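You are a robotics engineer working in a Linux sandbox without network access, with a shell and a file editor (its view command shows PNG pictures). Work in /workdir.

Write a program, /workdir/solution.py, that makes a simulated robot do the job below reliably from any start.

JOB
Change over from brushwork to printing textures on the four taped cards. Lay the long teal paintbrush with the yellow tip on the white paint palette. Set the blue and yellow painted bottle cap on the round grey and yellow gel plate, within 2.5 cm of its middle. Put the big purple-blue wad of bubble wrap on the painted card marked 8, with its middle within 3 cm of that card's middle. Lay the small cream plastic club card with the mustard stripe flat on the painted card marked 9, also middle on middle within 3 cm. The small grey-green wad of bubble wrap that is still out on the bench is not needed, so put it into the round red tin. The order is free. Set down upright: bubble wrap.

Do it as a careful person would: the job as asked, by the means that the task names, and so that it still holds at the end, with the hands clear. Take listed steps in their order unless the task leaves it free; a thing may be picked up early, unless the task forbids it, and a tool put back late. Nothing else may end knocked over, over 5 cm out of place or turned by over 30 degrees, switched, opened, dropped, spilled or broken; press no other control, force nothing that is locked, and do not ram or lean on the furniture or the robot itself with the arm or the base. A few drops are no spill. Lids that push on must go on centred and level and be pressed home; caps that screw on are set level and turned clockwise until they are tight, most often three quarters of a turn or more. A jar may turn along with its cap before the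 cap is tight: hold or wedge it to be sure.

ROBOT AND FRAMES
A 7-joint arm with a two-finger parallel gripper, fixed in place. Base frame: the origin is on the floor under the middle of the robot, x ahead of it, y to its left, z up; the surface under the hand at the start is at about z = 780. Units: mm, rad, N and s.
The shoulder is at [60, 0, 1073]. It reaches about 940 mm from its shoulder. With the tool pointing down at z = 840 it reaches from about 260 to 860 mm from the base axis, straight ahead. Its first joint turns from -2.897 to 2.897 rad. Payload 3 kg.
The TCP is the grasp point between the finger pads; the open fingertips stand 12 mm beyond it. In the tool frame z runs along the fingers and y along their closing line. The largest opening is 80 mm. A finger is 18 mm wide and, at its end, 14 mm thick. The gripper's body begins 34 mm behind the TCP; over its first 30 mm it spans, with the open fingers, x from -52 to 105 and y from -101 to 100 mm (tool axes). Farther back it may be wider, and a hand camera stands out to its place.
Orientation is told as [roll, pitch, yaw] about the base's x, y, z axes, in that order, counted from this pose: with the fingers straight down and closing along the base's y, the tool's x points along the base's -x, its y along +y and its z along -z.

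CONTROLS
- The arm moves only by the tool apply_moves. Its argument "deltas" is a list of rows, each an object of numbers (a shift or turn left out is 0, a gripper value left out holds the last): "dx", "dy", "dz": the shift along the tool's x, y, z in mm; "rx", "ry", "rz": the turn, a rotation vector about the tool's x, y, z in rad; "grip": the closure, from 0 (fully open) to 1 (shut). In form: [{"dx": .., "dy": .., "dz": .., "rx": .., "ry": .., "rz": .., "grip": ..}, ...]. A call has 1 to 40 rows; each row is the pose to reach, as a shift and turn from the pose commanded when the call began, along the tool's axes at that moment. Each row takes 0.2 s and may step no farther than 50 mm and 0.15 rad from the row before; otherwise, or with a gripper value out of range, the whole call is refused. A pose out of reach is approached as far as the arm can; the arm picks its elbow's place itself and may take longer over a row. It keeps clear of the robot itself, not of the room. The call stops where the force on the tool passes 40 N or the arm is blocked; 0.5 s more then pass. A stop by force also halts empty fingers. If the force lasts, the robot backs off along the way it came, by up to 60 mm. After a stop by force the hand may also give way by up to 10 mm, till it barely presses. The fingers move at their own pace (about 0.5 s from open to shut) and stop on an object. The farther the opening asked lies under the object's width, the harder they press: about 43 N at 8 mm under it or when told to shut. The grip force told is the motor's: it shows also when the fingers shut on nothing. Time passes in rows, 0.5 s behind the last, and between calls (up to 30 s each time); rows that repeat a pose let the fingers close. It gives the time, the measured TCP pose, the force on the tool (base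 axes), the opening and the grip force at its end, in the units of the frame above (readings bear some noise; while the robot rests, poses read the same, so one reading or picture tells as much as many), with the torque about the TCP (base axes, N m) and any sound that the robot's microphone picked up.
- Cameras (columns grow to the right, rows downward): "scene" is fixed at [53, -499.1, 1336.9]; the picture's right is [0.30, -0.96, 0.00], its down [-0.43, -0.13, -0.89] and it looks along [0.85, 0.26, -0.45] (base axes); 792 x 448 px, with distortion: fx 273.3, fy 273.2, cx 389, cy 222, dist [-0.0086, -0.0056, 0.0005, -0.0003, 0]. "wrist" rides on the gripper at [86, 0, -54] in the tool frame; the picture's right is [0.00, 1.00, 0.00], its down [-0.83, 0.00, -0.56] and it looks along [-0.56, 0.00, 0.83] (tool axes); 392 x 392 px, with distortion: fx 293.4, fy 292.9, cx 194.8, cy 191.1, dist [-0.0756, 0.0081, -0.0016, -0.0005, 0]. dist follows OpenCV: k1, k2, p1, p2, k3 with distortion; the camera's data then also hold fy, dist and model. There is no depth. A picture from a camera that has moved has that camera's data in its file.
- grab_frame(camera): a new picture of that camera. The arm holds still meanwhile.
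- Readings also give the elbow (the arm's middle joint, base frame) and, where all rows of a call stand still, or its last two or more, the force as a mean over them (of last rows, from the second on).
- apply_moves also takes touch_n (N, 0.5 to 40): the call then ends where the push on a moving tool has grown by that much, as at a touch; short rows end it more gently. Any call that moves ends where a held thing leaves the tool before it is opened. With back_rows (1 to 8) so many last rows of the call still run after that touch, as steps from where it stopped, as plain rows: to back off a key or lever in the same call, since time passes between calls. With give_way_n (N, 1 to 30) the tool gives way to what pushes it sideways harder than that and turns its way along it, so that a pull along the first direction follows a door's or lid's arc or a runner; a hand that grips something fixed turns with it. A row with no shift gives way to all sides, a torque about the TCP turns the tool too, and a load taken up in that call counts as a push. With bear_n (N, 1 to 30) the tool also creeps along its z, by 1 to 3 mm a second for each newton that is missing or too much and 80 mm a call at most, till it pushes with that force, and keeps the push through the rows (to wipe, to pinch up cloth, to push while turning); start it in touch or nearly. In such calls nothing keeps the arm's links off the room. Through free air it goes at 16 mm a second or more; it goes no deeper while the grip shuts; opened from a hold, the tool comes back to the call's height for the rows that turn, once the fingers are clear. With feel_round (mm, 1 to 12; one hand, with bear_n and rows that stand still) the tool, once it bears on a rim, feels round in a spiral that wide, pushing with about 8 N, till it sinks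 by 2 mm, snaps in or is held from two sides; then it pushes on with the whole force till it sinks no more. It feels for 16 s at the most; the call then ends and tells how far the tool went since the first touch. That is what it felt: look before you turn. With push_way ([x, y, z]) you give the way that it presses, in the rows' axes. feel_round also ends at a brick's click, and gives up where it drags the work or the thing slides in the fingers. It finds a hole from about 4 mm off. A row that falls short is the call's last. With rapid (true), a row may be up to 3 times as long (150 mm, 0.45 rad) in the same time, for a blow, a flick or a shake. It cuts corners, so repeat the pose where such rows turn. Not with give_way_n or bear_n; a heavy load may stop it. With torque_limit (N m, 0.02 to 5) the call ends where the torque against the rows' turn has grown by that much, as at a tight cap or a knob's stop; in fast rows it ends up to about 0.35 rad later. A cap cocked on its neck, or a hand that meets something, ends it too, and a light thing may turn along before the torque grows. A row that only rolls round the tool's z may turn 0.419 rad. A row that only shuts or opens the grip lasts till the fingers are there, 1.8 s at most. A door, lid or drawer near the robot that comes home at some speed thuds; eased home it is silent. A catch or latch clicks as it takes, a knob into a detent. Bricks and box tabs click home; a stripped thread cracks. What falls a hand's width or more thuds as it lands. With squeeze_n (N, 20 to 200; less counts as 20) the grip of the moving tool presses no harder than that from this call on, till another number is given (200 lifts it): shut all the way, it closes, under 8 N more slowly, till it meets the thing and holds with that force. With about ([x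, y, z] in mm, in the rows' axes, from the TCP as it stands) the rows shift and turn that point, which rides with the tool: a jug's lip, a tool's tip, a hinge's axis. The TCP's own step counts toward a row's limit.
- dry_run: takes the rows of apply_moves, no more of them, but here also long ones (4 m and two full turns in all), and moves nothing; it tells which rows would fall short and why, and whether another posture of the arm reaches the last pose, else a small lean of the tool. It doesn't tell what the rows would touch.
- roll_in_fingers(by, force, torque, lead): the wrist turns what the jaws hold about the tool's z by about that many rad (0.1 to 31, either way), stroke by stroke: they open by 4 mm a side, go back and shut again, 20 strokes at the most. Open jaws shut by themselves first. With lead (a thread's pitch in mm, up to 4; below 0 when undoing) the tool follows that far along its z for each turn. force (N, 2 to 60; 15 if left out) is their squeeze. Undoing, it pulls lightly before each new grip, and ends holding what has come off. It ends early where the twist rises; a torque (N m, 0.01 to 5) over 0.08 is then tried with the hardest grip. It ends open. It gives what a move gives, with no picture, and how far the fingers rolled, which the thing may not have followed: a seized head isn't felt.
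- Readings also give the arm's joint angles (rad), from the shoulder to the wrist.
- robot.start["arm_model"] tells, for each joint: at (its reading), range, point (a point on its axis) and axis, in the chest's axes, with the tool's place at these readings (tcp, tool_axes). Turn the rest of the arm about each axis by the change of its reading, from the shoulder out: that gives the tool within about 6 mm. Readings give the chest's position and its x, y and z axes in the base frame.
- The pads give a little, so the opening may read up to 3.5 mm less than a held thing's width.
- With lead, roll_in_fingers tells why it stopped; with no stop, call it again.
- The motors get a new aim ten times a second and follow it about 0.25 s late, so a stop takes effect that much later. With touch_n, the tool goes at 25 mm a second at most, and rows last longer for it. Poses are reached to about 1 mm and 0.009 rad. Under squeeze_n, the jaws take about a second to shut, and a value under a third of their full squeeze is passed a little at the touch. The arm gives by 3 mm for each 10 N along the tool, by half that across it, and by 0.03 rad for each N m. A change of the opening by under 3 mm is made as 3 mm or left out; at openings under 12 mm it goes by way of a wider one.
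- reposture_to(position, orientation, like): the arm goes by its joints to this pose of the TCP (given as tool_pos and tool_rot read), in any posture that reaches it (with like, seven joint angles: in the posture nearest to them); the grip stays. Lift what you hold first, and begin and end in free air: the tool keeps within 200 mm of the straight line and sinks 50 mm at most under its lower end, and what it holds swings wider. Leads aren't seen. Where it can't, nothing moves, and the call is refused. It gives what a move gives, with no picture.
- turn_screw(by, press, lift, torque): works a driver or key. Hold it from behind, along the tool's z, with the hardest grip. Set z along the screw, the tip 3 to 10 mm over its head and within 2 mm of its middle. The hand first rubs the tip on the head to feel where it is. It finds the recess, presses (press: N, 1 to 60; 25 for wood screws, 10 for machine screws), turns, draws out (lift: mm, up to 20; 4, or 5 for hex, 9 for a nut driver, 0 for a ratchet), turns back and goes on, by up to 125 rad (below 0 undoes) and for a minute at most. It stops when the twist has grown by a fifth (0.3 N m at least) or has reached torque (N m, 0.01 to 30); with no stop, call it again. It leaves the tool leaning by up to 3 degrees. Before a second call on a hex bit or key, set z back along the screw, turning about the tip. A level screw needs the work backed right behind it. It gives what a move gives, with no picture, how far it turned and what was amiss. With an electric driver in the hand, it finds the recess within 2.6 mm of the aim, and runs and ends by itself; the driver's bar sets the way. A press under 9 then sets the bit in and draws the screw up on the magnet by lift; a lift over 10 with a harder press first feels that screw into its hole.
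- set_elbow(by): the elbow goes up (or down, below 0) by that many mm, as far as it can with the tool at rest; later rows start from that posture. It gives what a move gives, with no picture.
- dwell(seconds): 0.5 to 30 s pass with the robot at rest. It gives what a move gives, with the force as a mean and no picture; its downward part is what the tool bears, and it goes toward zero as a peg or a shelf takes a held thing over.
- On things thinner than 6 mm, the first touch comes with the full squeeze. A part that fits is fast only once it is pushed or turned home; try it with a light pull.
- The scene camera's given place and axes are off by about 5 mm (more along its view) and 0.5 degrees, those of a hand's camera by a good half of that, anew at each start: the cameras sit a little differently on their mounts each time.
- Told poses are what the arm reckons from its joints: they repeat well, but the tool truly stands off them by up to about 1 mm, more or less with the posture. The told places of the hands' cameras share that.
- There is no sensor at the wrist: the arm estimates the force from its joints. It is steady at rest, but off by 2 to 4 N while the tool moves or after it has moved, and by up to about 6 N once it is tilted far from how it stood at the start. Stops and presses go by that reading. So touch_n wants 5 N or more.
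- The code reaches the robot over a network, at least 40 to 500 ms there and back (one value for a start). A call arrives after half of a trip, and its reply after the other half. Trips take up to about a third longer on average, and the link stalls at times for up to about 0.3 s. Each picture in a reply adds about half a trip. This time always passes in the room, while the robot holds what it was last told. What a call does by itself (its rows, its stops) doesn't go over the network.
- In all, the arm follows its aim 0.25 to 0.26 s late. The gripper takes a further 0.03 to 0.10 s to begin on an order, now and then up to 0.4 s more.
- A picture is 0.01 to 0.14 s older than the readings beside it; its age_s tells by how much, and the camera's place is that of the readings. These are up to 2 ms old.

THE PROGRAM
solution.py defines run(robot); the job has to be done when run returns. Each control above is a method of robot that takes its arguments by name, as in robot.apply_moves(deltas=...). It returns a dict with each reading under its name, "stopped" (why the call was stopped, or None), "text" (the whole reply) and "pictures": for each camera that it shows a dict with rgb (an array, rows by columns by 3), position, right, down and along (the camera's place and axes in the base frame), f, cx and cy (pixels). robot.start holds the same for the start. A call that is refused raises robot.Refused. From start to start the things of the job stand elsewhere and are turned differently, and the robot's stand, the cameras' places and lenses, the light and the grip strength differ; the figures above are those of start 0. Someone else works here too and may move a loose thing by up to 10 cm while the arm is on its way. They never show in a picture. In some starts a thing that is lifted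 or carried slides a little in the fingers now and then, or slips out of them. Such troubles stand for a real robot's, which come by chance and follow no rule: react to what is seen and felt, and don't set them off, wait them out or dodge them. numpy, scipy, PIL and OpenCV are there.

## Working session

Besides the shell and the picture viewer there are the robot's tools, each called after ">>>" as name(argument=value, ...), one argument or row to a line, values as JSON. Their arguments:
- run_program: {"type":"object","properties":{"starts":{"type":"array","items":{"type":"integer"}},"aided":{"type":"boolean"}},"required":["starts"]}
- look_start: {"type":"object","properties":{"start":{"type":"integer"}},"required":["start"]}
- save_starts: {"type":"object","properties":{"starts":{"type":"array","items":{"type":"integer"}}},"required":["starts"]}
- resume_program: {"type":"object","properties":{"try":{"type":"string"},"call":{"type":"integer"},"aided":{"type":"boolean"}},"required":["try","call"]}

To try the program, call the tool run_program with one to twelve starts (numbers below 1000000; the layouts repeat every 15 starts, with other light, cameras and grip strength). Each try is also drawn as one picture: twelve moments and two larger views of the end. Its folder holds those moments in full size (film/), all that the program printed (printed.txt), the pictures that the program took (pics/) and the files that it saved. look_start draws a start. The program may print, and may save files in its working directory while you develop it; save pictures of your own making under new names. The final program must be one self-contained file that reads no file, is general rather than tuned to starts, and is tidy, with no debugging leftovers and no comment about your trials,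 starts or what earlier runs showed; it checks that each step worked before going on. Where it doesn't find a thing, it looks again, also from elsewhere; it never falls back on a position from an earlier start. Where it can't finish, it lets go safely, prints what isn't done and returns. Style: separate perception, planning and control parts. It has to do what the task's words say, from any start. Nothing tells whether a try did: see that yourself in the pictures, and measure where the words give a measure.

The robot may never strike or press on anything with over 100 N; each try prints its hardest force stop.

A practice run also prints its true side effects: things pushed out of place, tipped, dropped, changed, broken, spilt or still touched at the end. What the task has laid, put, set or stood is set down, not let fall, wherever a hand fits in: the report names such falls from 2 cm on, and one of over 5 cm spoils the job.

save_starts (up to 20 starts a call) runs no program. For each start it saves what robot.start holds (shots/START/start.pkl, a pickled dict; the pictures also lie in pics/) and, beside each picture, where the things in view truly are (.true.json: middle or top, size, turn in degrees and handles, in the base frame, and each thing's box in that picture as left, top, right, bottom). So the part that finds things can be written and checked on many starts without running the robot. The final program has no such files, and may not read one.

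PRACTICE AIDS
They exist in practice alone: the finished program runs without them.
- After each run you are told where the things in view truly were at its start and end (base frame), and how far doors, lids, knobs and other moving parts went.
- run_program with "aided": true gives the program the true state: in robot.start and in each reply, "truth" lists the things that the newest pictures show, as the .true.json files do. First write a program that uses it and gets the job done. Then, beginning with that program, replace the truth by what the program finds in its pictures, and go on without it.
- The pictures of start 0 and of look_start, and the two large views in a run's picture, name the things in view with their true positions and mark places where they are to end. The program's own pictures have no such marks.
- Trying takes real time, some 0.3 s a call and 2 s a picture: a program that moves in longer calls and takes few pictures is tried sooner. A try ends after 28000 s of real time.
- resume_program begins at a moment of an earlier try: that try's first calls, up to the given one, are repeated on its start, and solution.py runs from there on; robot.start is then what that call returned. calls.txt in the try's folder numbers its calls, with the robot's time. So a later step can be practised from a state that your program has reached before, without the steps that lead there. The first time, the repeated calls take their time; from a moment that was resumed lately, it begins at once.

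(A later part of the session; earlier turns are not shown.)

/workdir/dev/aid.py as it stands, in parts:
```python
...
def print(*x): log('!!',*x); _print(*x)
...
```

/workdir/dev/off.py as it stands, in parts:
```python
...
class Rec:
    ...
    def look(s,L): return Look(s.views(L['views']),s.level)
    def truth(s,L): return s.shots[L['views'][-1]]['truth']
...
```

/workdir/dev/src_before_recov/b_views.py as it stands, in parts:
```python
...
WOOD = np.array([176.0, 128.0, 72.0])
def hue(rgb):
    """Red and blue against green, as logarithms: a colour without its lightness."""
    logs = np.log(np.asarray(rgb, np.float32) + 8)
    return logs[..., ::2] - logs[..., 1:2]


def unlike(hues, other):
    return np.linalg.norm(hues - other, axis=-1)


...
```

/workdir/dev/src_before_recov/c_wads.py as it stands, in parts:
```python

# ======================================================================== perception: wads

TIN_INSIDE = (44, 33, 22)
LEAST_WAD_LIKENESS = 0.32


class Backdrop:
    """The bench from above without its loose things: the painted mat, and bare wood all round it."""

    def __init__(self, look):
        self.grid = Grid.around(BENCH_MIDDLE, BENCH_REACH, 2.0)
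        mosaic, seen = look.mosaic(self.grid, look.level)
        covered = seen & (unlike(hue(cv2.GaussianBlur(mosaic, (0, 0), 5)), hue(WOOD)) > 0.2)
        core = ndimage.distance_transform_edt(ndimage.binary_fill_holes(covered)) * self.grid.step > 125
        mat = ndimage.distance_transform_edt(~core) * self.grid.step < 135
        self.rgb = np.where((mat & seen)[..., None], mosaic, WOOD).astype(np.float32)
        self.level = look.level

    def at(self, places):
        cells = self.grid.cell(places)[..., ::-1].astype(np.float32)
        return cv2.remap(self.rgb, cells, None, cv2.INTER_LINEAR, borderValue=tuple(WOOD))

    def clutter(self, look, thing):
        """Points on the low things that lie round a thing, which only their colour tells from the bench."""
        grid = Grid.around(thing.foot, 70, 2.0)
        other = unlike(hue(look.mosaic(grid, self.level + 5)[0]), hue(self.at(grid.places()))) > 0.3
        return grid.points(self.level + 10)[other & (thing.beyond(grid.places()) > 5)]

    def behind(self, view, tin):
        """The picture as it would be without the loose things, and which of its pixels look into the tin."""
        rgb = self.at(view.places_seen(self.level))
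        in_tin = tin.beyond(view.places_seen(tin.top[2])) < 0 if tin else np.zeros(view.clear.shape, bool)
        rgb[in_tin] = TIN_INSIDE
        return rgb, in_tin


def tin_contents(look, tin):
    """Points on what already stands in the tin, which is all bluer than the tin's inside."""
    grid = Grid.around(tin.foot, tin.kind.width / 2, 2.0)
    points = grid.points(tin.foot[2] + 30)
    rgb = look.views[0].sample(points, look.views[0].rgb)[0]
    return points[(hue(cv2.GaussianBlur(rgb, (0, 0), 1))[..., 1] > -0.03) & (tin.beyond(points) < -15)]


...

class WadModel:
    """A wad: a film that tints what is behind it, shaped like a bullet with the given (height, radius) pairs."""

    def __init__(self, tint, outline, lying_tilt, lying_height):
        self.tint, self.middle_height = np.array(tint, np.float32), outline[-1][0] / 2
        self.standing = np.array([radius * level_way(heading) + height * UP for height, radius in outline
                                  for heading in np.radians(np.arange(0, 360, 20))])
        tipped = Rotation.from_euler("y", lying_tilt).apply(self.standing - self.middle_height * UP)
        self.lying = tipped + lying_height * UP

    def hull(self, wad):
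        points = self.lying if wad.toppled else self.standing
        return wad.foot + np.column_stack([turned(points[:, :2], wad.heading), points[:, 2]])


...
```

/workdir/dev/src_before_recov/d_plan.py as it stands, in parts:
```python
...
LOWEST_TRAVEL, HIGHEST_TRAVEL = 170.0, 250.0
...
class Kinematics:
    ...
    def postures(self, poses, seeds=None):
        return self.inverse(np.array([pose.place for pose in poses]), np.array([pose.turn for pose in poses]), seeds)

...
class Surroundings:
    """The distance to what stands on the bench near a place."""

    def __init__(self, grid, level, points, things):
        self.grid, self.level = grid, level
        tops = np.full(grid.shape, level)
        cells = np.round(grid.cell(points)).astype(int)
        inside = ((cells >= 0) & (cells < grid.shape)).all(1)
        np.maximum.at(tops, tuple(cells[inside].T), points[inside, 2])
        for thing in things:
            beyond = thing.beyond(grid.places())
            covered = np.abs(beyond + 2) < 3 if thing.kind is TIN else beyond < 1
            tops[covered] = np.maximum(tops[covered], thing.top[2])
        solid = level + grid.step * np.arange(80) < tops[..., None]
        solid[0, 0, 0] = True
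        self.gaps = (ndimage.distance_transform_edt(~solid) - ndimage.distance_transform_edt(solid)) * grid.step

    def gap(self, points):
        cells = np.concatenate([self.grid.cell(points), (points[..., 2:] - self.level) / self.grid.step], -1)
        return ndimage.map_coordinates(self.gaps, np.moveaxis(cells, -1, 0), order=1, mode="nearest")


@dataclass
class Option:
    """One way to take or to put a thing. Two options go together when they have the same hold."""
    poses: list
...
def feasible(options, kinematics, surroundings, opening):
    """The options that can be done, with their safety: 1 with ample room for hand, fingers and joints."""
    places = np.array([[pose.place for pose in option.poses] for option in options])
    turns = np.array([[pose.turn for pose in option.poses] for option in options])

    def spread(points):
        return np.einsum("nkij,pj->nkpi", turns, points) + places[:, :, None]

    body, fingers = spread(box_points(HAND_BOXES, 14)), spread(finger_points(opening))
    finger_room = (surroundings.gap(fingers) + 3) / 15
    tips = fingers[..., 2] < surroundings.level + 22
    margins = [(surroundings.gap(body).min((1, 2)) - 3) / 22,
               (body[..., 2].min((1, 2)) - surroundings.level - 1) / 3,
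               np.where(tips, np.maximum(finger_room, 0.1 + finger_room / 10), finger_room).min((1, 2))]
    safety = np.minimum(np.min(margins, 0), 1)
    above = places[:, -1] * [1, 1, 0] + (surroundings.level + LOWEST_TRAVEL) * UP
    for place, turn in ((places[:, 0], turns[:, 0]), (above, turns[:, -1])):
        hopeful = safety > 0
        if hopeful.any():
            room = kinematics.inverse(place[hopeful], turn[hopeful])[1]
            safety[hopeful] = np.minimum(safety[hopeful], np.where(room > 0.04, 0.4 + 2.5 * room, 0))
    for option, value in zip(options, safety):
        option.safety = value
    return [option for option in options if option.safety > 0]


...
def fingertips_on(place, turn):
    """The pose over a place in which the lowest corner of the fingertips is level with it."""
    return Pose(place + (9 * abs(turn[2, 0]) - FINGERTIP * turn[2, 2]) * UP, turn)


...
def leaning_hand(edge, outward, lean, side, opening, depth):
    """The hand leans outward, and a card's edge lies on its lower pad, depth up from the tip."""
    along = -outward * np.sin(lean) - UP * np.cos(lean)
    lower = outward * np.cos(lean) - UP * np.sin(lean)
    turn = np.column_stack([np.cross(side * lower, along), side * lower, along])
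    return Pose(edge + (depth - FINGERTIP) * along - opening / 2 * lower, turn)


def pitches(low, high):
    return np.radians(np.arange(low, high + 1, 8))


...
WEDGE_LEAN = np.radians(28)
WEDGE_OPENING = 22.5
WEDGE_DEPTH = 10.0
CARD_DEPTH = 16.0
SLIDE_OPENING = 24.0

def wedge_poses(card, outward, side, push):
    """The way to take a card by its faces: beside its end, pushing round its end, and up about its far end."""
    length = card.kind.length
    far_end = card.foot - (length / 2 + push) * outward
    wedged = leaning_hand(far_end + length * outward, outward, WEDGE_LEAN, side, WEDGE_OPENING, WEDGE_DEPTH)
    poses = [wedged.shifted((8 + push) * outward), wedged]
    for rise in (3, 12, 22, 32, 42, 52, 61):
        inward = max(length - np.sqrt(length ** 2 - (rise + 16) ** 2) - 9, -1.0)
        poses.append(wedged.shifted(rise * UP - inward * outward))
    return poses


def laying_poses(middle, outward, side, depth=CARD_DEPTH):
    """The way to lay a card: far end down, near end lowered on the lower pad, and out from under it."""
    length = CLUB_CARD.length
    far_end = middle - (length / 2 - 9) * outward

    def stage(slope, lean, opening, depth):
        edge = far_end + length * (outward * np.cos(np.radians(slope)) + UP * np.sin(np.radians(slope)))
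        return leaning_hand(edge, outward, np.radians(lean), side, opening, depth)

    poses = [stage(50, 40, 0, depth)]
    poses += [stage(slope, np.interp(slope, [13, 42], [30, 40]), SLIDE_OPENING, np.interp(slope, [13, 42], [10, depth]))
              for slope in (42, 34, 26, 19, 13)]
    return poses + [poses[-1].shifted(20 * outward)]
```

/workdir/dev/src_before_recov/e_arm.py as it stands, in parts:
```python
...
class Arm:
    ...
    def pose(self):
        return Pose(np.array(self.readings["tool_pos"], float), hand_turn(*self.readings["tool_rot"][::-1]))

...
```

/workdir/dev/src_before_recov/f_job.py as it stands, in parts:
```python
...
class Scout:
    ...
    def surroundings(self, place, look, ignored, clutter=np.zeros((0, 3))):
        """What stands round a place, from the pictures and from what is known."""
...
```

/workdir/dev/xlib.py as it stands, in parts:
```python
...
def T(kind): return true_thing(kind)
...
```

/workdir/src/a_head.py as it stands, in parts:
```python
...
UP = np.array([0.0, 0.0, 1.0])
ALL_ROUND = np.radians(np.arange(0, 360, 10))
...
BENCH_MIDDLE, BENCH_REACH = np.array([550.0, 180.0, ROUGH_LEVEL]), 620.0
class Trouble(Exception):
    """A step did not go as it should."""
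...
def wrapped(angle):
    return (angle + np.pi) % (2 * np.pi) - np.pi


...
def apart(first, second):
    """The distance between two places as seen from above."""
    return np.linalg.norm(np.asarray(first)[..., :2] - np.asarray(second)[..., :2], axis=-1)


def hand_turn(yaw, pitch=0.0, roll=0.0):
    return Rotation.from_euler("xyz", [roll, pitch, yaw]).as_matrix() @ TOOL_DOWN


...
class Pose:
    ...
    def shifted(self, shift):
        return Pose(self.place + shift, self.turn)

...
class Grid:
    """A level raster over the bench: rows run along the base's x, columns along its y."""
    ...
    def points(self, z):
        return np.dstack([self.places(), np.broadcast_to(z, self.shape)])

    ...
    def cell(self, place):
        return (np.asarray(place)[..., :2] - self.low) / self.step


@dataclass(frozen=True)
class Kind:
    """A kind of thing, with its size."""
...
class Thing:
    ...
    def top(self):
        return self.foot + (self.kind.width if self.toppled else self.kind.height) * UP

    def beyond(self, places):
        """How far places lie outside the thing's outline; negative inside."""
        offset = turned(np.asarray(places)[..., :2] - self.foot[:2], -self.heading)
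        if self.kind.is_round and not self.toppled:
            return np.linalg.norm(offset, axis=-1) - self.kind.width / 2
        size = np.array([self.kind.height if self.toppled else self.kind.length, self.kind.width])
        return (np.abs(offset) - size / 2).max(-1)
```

```bash
cd /workdir; python3 - <<'E'
def sub(p,*pairs):
    s=open(p).read()
    for a,b in pairs:
        assert s.count(a)==1,(p,a,s.count(a)); s=s.replace(a,b)
    open(p,'w').write(s)
s=open('src/c_wads.py').read()
a=s.index('class Backdrop'); b=s.index('def tin_contents'); c=s.index('class WadModel')
bench='''

# ======================================================================== perception: the bench

TIN_INSIDE = (44, 33, 22)


class Backdrop:
    """The bench from above without its loose things: the painted mat, bare wood round it, and the front edge."""

    def __init__(self, look):
        self.look, self.level, self.grid = look, look.level, Grid.around(BENCH_MIDDLE, BENCH_REACH, 2.0)
        mosaic, seen = look.mosaic(self.grid, look.level)
        covered = seen & (unlike(hue(cv2.GaussianBlur(mosaic, (0, 0), 5)), hue(WOOD)) > 0.2)
        core = ndimage.distance_transform_edt(ndimage.binary_fill_holes(covered)) * self.grid.step > 125
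        self.mat = seen & (ndimage.distance_transform_edt(~core) * self.grid.step < 135)
        self.rgb = np.where(self.mat[..., None], mosaic, WOOD).astype(np.float32)
        bluer = np.median(ndimage.gaussian_filter1d(hue(mosaic[:len(mosaic) // 2])[..., 1], 1.5, 0, order=1), 1)
        self.edge = self.grid.place((bluer.argmin(), 0))[0]

    def is_mat(self, place):
        return self.mat[self.grid.nearest(place)]

'''+s[s.index('    def at(self, places)'):b]+'''class BareWood:
    """For each place on the bench, how far it is from all that lies there but one thing; negative inside."""

    def __init__(self, look, edge, thing, others):
        self.level, self.edge, self.grid = look.level, edge, Grid.around(BENCH_MIDDLE, BENCH_REACH, 4.0)
        mosaic, seen = look.mosaic(self.grid, look.level + 4)
        places, blue = self.grid.places(), cv2.GaussianBlur(hue(mosaic)[..., 1], (0, 0), 1) - hue(WOOD)[1]
        bare = seen & ((blue < 0.22) | (thing.beyond(places) < 10) | (places[..., 0] < edge + 10))
        for other in others:
            bare &= other.beyond(places) > 0
        self.room = (ndimage.distance_transform_edt(bare) - ndimage.distance_transform_edt(~bare)) * self.grid.step


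'''+s[b:c].rstrip()+'\n'
open('src/c_0bench.py','w').write(bench[1:] if False else bench)
open('src/c_wads.py','w').write('''

# ======================================================================== perception: wads

LEAST_WAD_LIKENESS = 0.32


'''+s[c:])
sub('src/a_head.py',('''        return (np.asarray(place)[..., :2] - self.low) / self.step
''','''        return (np.asarray(place)[..., :2] - self.low) / self.step

    def nearest(self, place):
        return tuple(np.clip(np.round(self.cell(place)).astype(int), 0, np.array(self.shape) - 1))
'''))
sub('src/d_plan.py',
('''    """The distance to what stands on the bench near a place."""

    def __init__(self, grid, level, points, things):
        self.grid, self.level = grid, level
''','''    """The distance to the bench, and to what stands on it near a place."""

    def __init__(self, grid, level, edge, points, things):
        self.grid, self.level, self.edge = grid, level, edge
'''),
('''np.moveaxis(cells, -1, 0), order=1, mode="nearest")
''','''np.moveaxis(cells, -1, 0), order=1, mode="nearest")

    def headroom(self, points):
        """How far points are over the bench's top; three times as far before its edge is as good."""
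        return np.maximum(points[..., 2] - self.level, (self.edge - points[..., 0]) / 3)
'''),
("(body[..., 2].min((1, 2)) - surroundings.level - 1) / 3,","(surroundings.headroom(body).min((1, 2)) - 1) / 3,"),
('''    for place, turn in ((places[:, 0], turns[:, 0]), (above, turns[:, -1])):
''','''    stages = [(places[:, stage], turns[:, stage]) for stage in {0, places.shape[1] // 2}]
    for place, turn in stages + [(above, turns[:, -1])]:
'''))
s=open('src/d_plan.py').read()
a=s.index('def wedge_poses'); b=s.index('def laying_poses')
s=s[:a]+'''def wedge_poses(card, outward, side, push=0.0, perch=PERCH):
    """The way to take a card by its faces: feeling for the bench, round its end, and up about its far end.

    Beside a card on a perch the lower finger finds the bench; at the bench's edge it feels on the card itself.
    """
    length = card.kind.length
    wedged = leaning_hand(card.foot + (length / 2 - push) * outward, outward, WEDGE_LEAN, side, WEDGE_OPENING, 10.0)
    poses = [wedged.shifted((8 + push) * outward), wedged]
    if not perch:
        probe = wedged.shifted((PERCH + card.kind.height) * UP - 62 * outward)
        poses[:0] = [probe, probe.shifted(5 * UP), poses[0].shifted((PERCH + 6) * UP)]
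    for height in np.linspace(perch + 3, 77, RAISING_STAGES):
        inward = max(length - np.sqrt(length ** 2 - height ** 2) - 9, -1.0)
        poses.append(wedged.shifted((height - perch) * UP - inward * outward))
    return poses


'''+s[b:].rstrip()+'''


LANE = 110.0
OVER_THE_EDGE = np.array([-1.0, 0.0, 0.0])
TURN_PER_SLIDE = 0.01


def berths(wood, kinematics, pose_at):
    """Places on the bench's edge with a clear lane to them, at which the arm easily takes a pose."""
    places = wood.grid.points(wood.level)
    lane = np.abs(places[:, 0, 0] - wood.edge - LANE / 2) < LANE / 2
    spots = [np.array([wood.edge, *place[1:]]) for place in places[0, wood.room[lane].min(0) > 65][::4]]
    if spots:
        room = [kinematics.postures([pose_at(spot).shifted(z * UP) for spot in spots])[1] for z in (0, LOWEST_TRAVEL)]
        spots = list(itertools.compress(spots, np.min(room, 0) > 0.35))
    if not spots:
        raise Trouble("there is no free place at the bench's edge")
    return spots


def way_towards(wood, start, goals, reach):
    """The place, at most reach from the start, on the way to a goal that keeps best to the bare wood."""
    room = np.minimum(wood.room, wood.grid.places()[..., 0] - wood.edge)
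    effort, totals = 1 + (np.maximum(60 - room, 0) / 10) ** 2, np.full(room.shape, np.inf)
    for goal in goals:
        totals[wood.grid.nearest(goal)] = 0
    for _ in range(sum(room.shape)):
        straight = ndimage.minimum_filter(totals, footprint=ndimage.generate_binary_structure(2, 1))
        totals = np.min([totals, straight + effort, ndimage.minimum_filter(totals, 3) + np.sqrt(2) * effort], 0)
    cell, around = wood.grid.nearest(start), np.pad(totals, 1, constant_values=np.inf)
    while totals[cell] > 0 and apart(wood.grid.place(cell), start) < reach:
        step = np.unravel_index(around[cell[0]:cell[0] + 3, cell[1]:cell[1] + 3].argmin(), (3, 3))
        cell = tuple(np.add(cell, step) - 1)
    return np.append(wood.grid.place(cell), start[2])


def askew(card, way):
    """The least turn that lays a card's length along a way."""
    return wrapped(2 * (np.arctan2(way[1], way[0]) - card.heading)) / 2


def next_slide(card, wood, spots, reach):
    """The shift and turn that bring a card nearer to lying lengthwise over the edge at one of the spots."""
    inside, turn = card.foot[0] - wood.edge, askew(card, OVER_THE_EDGE)
    if inside < LANE + 25 and min(abs(spot[1] - card.foot[1]) for spot in spots) < 25:
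        shift = (inside - (12 if abs(turn) < 0.2 + 0.005 * inside else LANE + 50)) * OVER_THE_EDGE
    else:
        shift = way_towards(wood, card.foot, [spot - LANE * OVER_THE_EDGE for spot in spots], reach) - card.foot
        turn = askew(card, shift)
    most = TURN_PER_SLIDE * np.linalg.norm(shift)
    return shift, np.clip(turn, -most, most)


def slides(place, shift, turn):
    """Options with the fingertips pressing on a place, which they shift and turn."""
    return [Option([fingertips_on(place + part * shift, hand_turn(yaw + part * turn, pitch)) for part in (0, 0.5, 1)],
                   pitch, abs(pitch)) for yaw, pitch in itertools.product(ALL_ROUND, pitches(-16, 40))]


def tipping_pose(spot):
    """The hand lies nearly level before a spot on the bench's edge, with its fingertips just over the top."""
    return fingertips_on(spot + 2 * UP - 28 * OVER_THE_EDGE, hand_turn(np.pi, np.radians(-78)))
'''
s=s.replace("WEDGE_DEPTH = 10.0\n","RAISING_STAGES = 7\nPERCH = 16.0\n")
open('src/d_plan.py','w').write(s)
E
mv src/c_0bench.py src/c_bench.py; ls src; cat > dev/u4.py <<'E'
exec(open('/workdir/dev/off.py').read())
ims=[]
for d in sys.argv[1:]:
    r=Rec(d); look=r.look(r.looks[0]); B=Backdrop(look); T=r.truth(r.looks[0])
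    print(d,'edge',B.edge,'card9 x - edge',T['number 9 card']['top'][0]-B.edge)
E
python3 dev/u4.py runs/018* runs/019* runs/020* runs/022* runs/028* runs/029*
```

```text
a_head.py
b_views.py
c_bench.py
c_find.py
c_wads.py
d_plan.py
e_arm.py
f_job.py
runs/018_start30 edge 230.0 card9 x - edge 498.0
runs/018_start31 edge 180.0 card9 x - edge 498.0
runs/019_start32 edge 180.0 card9 x - edge 498.0
runs/019_start33 edge 280.0 card9 x - edge 498.0
runs/019_start35 edge 232.0 card9 x - edge 496.0
runs/019_start36 edge 180.0 card9 x - edge 498.0
runs/019_start37 edge 180.0 card9 x - edge 498.0
runs/019_start38 edge 234.0 card9 x - edge 494.0
runs/020_start39 edge 278.0 card9 x - edge 500.0
runs/020_start47 edge 180.0 card9 x - edge 498.0
runs/020_start48 edge 280.0 card9 x - edge 498.0
runs/020_start53 edge 232.0 card9 x - edge 496.0
runs/022_start54 edge 280.0 card9 x - edge 498.0
runs/022_start55 edge 280.0 card9 x - edge 498.0
runs/022_start56 edge 232.0 card9 x - edge 496.0
runs/022_start57 edge 232.0 card9 x - edge 496.0
runs/022_start58 edge 182.0 card9 x - edge 496.0
runs/022_start59 edge 228.0 card9 x - edge 500.0
runs/028_start0 edge 232.0 card9 x - edge 496.0
runs/029_start58 edge 182.0 card9 x - edge 496.0
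```

```bash
cd /workdir && ls && ls src dev && wc -l src/*.py && cat src/a_head.py src/b_views.py
```

```text
build.sh
dev
pics
runs
shots
solution.py
src
start0
view
dev:
aid.py
core.py
e1.py
e2.py
e3.py
e4.py
e5.py
e6.py
k1.py
kin.py
lib.py
lib0.py
lib1.py
mont.py
off.py
old_head.py
p1.py
p2.py
p3.py
p4.py
p5.py
p6.py
p7.py
p8.py
rep.py
src_before_recov
sum.sh
t1.py
t2.py
t3.py
t4.py
t5.py
t6.py
t7.py
tab.py
u1.py
u2.py
u3.py
u4.py
u5.py
v1.py
v2.py
v3.py
v4.py
v5.py
v6.py
v7.py
v8.py
v9.py
w1.py
w2.py
w3.py
x.sh
x1.py
x2.py
x3.py
x4.py
x5.py
x6.py
xlib.py
y1.py
y2.py
y3.py
y4.py
y5.py
y6.py
y7.py
y8.py
y9.py
z1.py
z2.py

src:
a_head.py
b_views.py
c_bench.py
c_find.py
c_wads.py
d_plan.py
e_arm.py
f_job.py
  144 src/a_head.py
  219 src/b_views.py
   69 src/c_bench.py
  290 src/c_find.py
  113 src/c_wads.py
  330 src/d_plan.py
  117 src/e_arm.py
  436 src/f_job.py
 1718 total
"""Changes the bench over from brushwork to printing textures.

Parts: geometry, perception, planning, control, and the job that ties them together.
Lengths are in mm, angles in rad and places in the robot's base frame.
"""
import contextlib
import functools
import itertools
from dataclasses import dataclass, replace

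import cv2
import numpy as np
from scipy import fft, ndimage, optimize
from scipy.spatial.transform import Rotation

# ======================================================================== geometry

UP = np.array([0.0, 0.0, 1.0])
ALL_ROUND = np.radians(np.arange(0, 360, 10))
TOOL_DOWN = np.diag([-1.0, 1.0, -1.0])
CAMERA_PLACE = np.array([86.0, 0.0, -54.0])
CAMERA_AXES = np.array([[0.0, -0.827, -0.562], [1.0, 0.0, 0.0], [0.0, -0.562, 0.827]])
CAMERA_TILT = np.arcsin(0.562)
WIDE_OPEN = 80.0
FINGERTIP = 12.0
FINGER_THICKNESS = 14.0
ROUGH_LEVEL = 780.0
BENCH_MIDDLE, BENCH_REACH = np.array([550.0, 180.0, ROUGH_LEVEL]), 620.0


class Trouble(Exception):
    """A step did not go as it should."""


def unit(vectors):
    return vectors / np.linalg.norm(vectors, axis=-1, keepdims=True)


def wrapped(angle):
    return (angle + np.pi) % (2 * np.pi) - np.pi


def level_way(heading):
    return np.array([np.cos(heading), np.sin(heading), 0.0])


def turned(places, angle):
    return places @ np.array([[np.cos(angle), np.sin(angle)], [-np.sin(angle), np.cos(angle)]])


def apart(first, second):
    """The distance between two places as seen from above."""
    return np.linalg.norm(np.asarray(first)[..., :2] - np.asarray(second)[..., :2], axis=-1)


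def hand_turn(yaw, pitch=0.0, roll=0.0):
    return Rotation.from_euler("xyz", [roll, pitch, yaw]).as_matrix() @ TOOL_DOWN


@dataclass(frozen=True)
class Pose:
    """The place of the TCP and the tool's axes (as columns)."""
    place: np.ndarray
    turn: np.ndarray

    def shifted(self, shift):
        return Pose(self.place + shift, self.turn)

    def at_height(self, z):
        return self.shifted((z - self.place[2]) * UP)


class Grid:
    """A level raster over the bench: rows run along the base's x, columns along its y."""

    def __init__(self, low, high, step):
        self.low, self.step = np.array(low[:2], float), step
        self.shape = tuple(int(n) + 1 for n in np.round((np.array(high[:2]) - self.low) / step))

    @classmethod
    def around(cls, middle, reach, step):
        return cls(np.array(middle[:2]) - reach, np.array(middle[:2]) + reach, step)

    def places(self):
        return self.place(np.moveaxis(np.indices(self.shape), 0, -1))

    def points(self, z):
        return np.dstack([self.places(), np.broadcast_to(z, self.shape)])

    def place(self, cell):
        return self.low + self.step * np.asarray(cell, float)

    def cell(self, place):
        return (np.asarray(place)[..., :2] - self.low) / self.step

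    def nearest(self, place):
        return tuple(np.clip(np.round(self.cell(place)).astype(int), 0, np.array(self.shape) - 1))


@dataclass(frozen=True)
class Kind:
    """A kind of thing, with its size."""
    name: str
    length: float
    width: float
    height: float
    is_round: bool = False


BRUSH = Kind("paintbrush", 200, 8, 8)
CAP = Kind("bottle cap", 31, 31, 9, True)
BIG_WAD = Kind("purple-blue wad", 70, 70, 86, True)
SMALL_WAD = Kind("grey-green wad", 40, 40, 74, True)
CLUB_CARD = Kind("club card", 86, 54, 1)
PALETTE = Kind("palette", 144, 114, 12)
GEL_PLATE = Kind("gel plate", 76, 76, 5, True)
TIN = Kind("red tin", 141, 141, 78, True)
CARD_8 = Kind("card marked 8", 120, 72, 0)
CARD_9 = Kind("card marked 9", 120, 72, 0)


@dataclass(frozen=True)
class Thing:
    """A thing as it was seen: the place under its middle, and the heading of its length or of its tip.

    A toppled thing lies on its side, and an upturned one on its face.
    """
    kind: Kind
    foot: np.ndarray
    heading: float = 0.0
    toppled: bool = False
    upturned: bool = False

    @property
    def top(self):
        return self.foot + (self.kind.width if self.toppled else self.kind.height) * UP

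    def beyond(self, places):
        """How far places lie outside the thing's outline; negative inside."""
        offset = turned(np.asarray(places)[..., :2] - self.foot[:2], -self.heading)
        if self.kind.is_round and not self.toppled:
            return np.linalg.norm(offset, axis=-1) - self.kind.width / 2
        size = np.array([self.kind.height if self.toppled else self.kind.length, self.kind.width])
        return (np.abs(offset) - size / 2).max(-1)

# ======================================================================== perception: pictures

WOOD = np.array([176.0, 128.0, 72.0])


def hue(rgb):
    """Red and blue against green, as logarithms: a colour without its lightness."""
    logs = np.log(np.asarray(rgb, np.float32) + 8)
    return logs[..., ::2] - logs[..., 1:2]


def unlike(hues, other):
    return np.linalg.norm(hues - other, axis=-1)


def vivid(rgb):
    """Colours with their hue stressed, since light and shade tell less about a thing."""
    rgb = np.asarray(rgb, np.float32)
    return 2 * rgb - rgb.mean(-1, keepdims=True)


class View:
    """One picture of the hand camera, with the camera's place."""

    def __init__(self, picture, opening):
        self.raw, self.gains = np.asarray(picture["rgb"], np.uint8), np.ones(3, np.float32)
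        self.told_place = np.array(picture["position"], float)
        axes = np.column_stack([picture["right"], picture["down"], picture["along"]])
        self.told_axes = Rotation.from_matrix(axes).as_matrix()
        self.matrix = np.array([[picture["f"], 0, picture["cx"]],
                                [0, picture.get("fy", picture["f"]), picture["cy"]], [0, 0, 1]])
        self.lens = np.array(picture.get("dist", np.zeros(5)), float)
        self.place, self.axes = self.told_place, self.told_axes
        self.clear = self.without_fingers(opening)

    def rgb(self):
        return cv2.GaussianBlur(self.raw * self.gains, (0, 0), 0.8)

    def vivid(self):
        return vivid(self.rgb)

    def correct(self, mount):
        """Applies the mount's error: a shift and a turn in the camera's own axes."""
        self.place = self.told_place + self.told_axes @ mount[:3]
        self.axes = self.told_axes @ Rotation.from_rotvec(mount[3:]).as_matrix()
        return self

    def without_fingers(self, opening):
        """The mask of the pixels that the fingers leave clear."""
        clear = np.ones(self.raw.shape[:2], np.uint8)
        for side in (-1, 1):
            corners = np.array([[x, side * (opening / 2 + y), z] for x in (-14, 14)
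                                for y, z in ((-3, 15), (18, 15), (-3, -34), (34, -34))])
            pixels = self.pixels((corners - CAMERA_PLACE) @ CAMERA_AXES)
            cv2.fillConvexPoly(clear, cv2.convexHull(pixels.astype(np.int32)), 0)
        return clear

    def pixels(self, local):
        depth = np.maximum(local[..., 2], 1.0)
        x, y = np.clip(local[..., 0] / depth, -1.5, 1.5), np.clip(local[..., 1] / depth, -1.5, 1.5)
        k1, k2, p1, p2, k3 = self.lens
        r2 = x * x + y * y
        gain = 1 + r2 * (k1 + r2 * (k2 + r2 * k3))
        bent = np.stack([x * gain + 2 * p1 * x * y + p2 * (r2 + 2 * x * x),
                         y * gain + 2 * p2 * x * y + p1 * (r2 + 2 * y * y)], -1)
        return bent * self.matrix.diagonal()[:2] + self.matrix[:2, 2]

    def project(self, points):
        return self.pixels((points - self.place) @ self.axes)

    def local_rays(self, pixels):
        flat = cv2.undistortPoints(np.asarray(pixels, float).reshape(-1, 1, 2), self.matrix, self.lens)[:, 0]
        return unit(np.column_stack([flat, np.ones(len(flat))]))

    def sample(self, points, image):
        """A map made from the picture at a raster of points, and which of them are seen."""
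        pixels = self.project(points).astype(np.float32)
        values = cv2.remap(image, pixels, None, cv2.INTER_LINEAR, borderMode=cv2.BORDER_REPLICATE)
        return values, cv2.remap(self.clear, pixels, None, cv2.INTER_NEAREST) > 0

    def places_seen(self, z):
        """For each pixel, the place where its line of sight meets the level z."""
        pixels = np.moveaxis(np.indices(self.clear.shape)[::-1], 0, -1)
        rays = self.local_rays(pixels).reshape(*self.clear.shape, 3) @ self.axes.T
        return self.place[:2] + rays[..., :2] * (z - self.place[2]) / np.minimum(rays[..., 2:], -0.01)

    def target(self, z):
        """Where the middle of the picture meets the level z."""
        return self.place + self.axes[:, 2] * (z - self.place[2]) / self.axes[2, 2]

    def steepness(self, points):
        """The cosine of the angle by which the sight of points leans off the vertical."""
        return unit(self.place - points)[..., 2]

    def shows(self, points, border):
        """Which points lie clear of the fingers and by a border inside the picture."""
        inner = cv2.erode(self.clear, np.ones((2 * border + 1,) * 2, np.uint8), borderValue=0)
        return ndimage.map_coordinates(inner, self.project(points).T[::-1], order=0) > 0

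    def from_level(self, z):
        """The homography from the level z to the undistorted picture."""
        return self.matrix @ self.axes.T @ np.column_stack([[1, 0, 0], [0, 1, 0], z * UP - self.place])


class Look:
    """Pictures of one part of the bench."""

    def __init__(self, views, level):
        self.views, self.level = views, level

    def mosaic(self, grid, z):
        """The level z as seen from above, each part from the pictures that look down on it best."""
        points = grid.points(z)
        total, weights = 0, 0
        for view in self.views:
            values, seen = view.sample(points, view.rgb)
            weight = (seen * view.steepness(points) ** 20)[..., None]
            total, weights = total + weight * values, weights + weight
        return (total / (weights + 1e-30)).astype(np.float32), weights[..., 0] > 0

    def best_views(self, point, count=5):
        showing = [view for view in self.views if view.shows(point[None], 5)[0]]
        showing.sort(key=lambda view: -view.steepness(point))
        return [view for view in showing[:count] if view.steepness(point) > 0.88 * showing[0].steepness(point)]


def white_balance(views):
    """The gains for red, green and blue that give the bench's wood its known colour."""
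    hues = np.vstack([hue(view.raw[::4, ::4]).reshape(-1, 2) for view in views])
    wood = hue(WOOD)
    for reach in (0.3, 0.25, 0.2, 0.15):
        wood = np.median(hues[unlike(hues, wood) < reach], 0)
    return np.exp(np.insert(hue(WOOD) - wood, 1, 0))


def matched_rays(views):
    """Features seen in two pictures: the pictures' numbers and the rays in their cameras' axes."""
    sift, matcher = cv2.SIFT_create(900, contrastThreshold=0.015, enable_precise_upscale=True), cv2.BFMatcher()
    found = []
    for view in views:
        grey = cv2.cvtColor(view.raw, cv2.COLOR_RGB2GRAY)
        spots, looks = sift.detectAndCompute(grey, view.clear)
        found.append((view.local_rays([spot.pt for spot in spots]), looks) if len(spots) > 1 else None)
    matches = []
    for i, j in itertools.combinations(range(len(views)), 2):
        if found[i] and found[j] and 50 < np.linalg.norm(views[i].place - views[j].place) < 400:
            for best, second in matcher.knnMatch(found[i][1], found[j][1], k=2):
                if best.distance < 0.7 * second.distance:
                    matches.append([i, j, *found[i][0][best.queryIdx], *found[j][0][best.trainIdx]])
    matches = np.array(matches).reshape(-1, 8)
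    return matches[:, 0].astype(int), matches[:, 1].astype(int), matches[:, 2:5], matches[:, 5:]


def calibrate(views):
    """The error of the hand camera's mount, and the bench's level, from overlapping pictures."""
    first, second, rays_1, rays_2 = matched_rays(views)

    def meet(mount):
        places = np.array([view.correct(mount).place for view in views])
        axes = np.array([view.axes for view in views])
        a, b = np.einsum("nij,nj->ni", axes[first], rays_1), np.einsum("nij,nj->ni", axes[second], rays_2)
        base, normal = places[second] - places[first], np.cross(a, b)
        size = np.linalg.norm(normal, axis=1) + 1e-6
        depth = np.sum(np.cross(base, b) * normal, 1) / size ** 2
        return np.sum(base * normal, 1) / size, places[first, 2] + a[:, 2] * depth

    def misfit(mount):
        return np.concatenate([meet(mount)[0][good], mount / [3, 3, 3, 0.006, 0.006, 0.006]])

    mount = np.zeros(6)
    for limit in (12.0, 2.0):
        gaps, heights = meet(mount)
        good = (np.abs(gaps) < limit) & (np.abs(heights - ROUGH_LEVEL - 50) < 100)
        if good.sum() < 30:
            raise Trouble("the pictures have too little in common")
        mount = optimize.least_squares(misfit, mount, loss="soft_l1", f_scale=0.5,
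                                       x_scale=[1, 1, 1, 0.003, 0.003, 0.003]).x
    heights = meet(mount)[1][good]
    near = np.abs(heights[:, None] - heights) < 2
    return mount, float(np.median(heights[near[near.sum(1).argmax()]]))


def fine_detail(view):
    """The undistorted picture's fine detail, with the mask of clear pixels as a fourth channel."""
    image = np.log(view.rgb + 12)
    detail = image - cv2.GaussianBlur(image, (0, 0), 4)
    return cv2.undistort(np.dstack([detail, view.clear.astype(np.float32)]), view.matrix, view.lens)


def raised_points(views, level):
    """Points on the raised things in the first view, by sweeping a level plane through all views."""
    def overlap(a, b):
        return cv2.GaussianBlur(np.einsum("ijk,ijk->ij", a[..., :3], b[..., :3]), (0, 0), 2.2)

    main, details = views[0], [fine_detail(view) for view in views]
    grain = 0.015 ** 2
    own = overlap(details[0], details[0]) + grain
    heights = np.concatenate([-np.geomspace(800, 12, 22), np.arange(-4, 60, 4), np.arange(60, 200, 3)])
    scores = []
    for z in level + heights:
        likeness = []
        for view, detail in zip(views[1:], details[1:]):
            warp = view.from_level(z) @ np.linalg.inv(main.from_level(z))
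            moved = cv2.warpPerspective(detail, warp, own.shape[::-1], flags=cv2.INTER_LINEAR | cv2.WARP_INVERSE_MAP)
            likeness.append((moved[..., 3] > 0.99) * overlap(details[0], moved)
                            / np.sqrt(own * (overlap(moved, moved) + grain)))
        scores.append((np.sum(likeness, 0) - np.min(likeness, 0)) / (len(likeness) - 1))
    scores = np.array(scores)
    found, best = heights[scores.argmax(0)], scores.max(0)
    rival = np.where(np.abs(heights[:, None, None] - found) > 20, scores, -1).max(0)
    sure = (best > 0.6) & (best > rival + 0.1) & (details[0][..., 3] > 0.99)
    found = cv2.filterSpeckles(np.where(sure, found, -999).astype(np.int16), -999, 40, 6)[0]
    rows, columns = np.nonzero(found >= 12)
    rays = np.column_stack([columns, rows, np.ones(len(rows))]) @ np.linalg.inv(main.matrix).T @ main.axes.T
    return main.place + rays * ((level + found[rows, columns] - main.place[2]) / rays[:, 2])[:, None]
```

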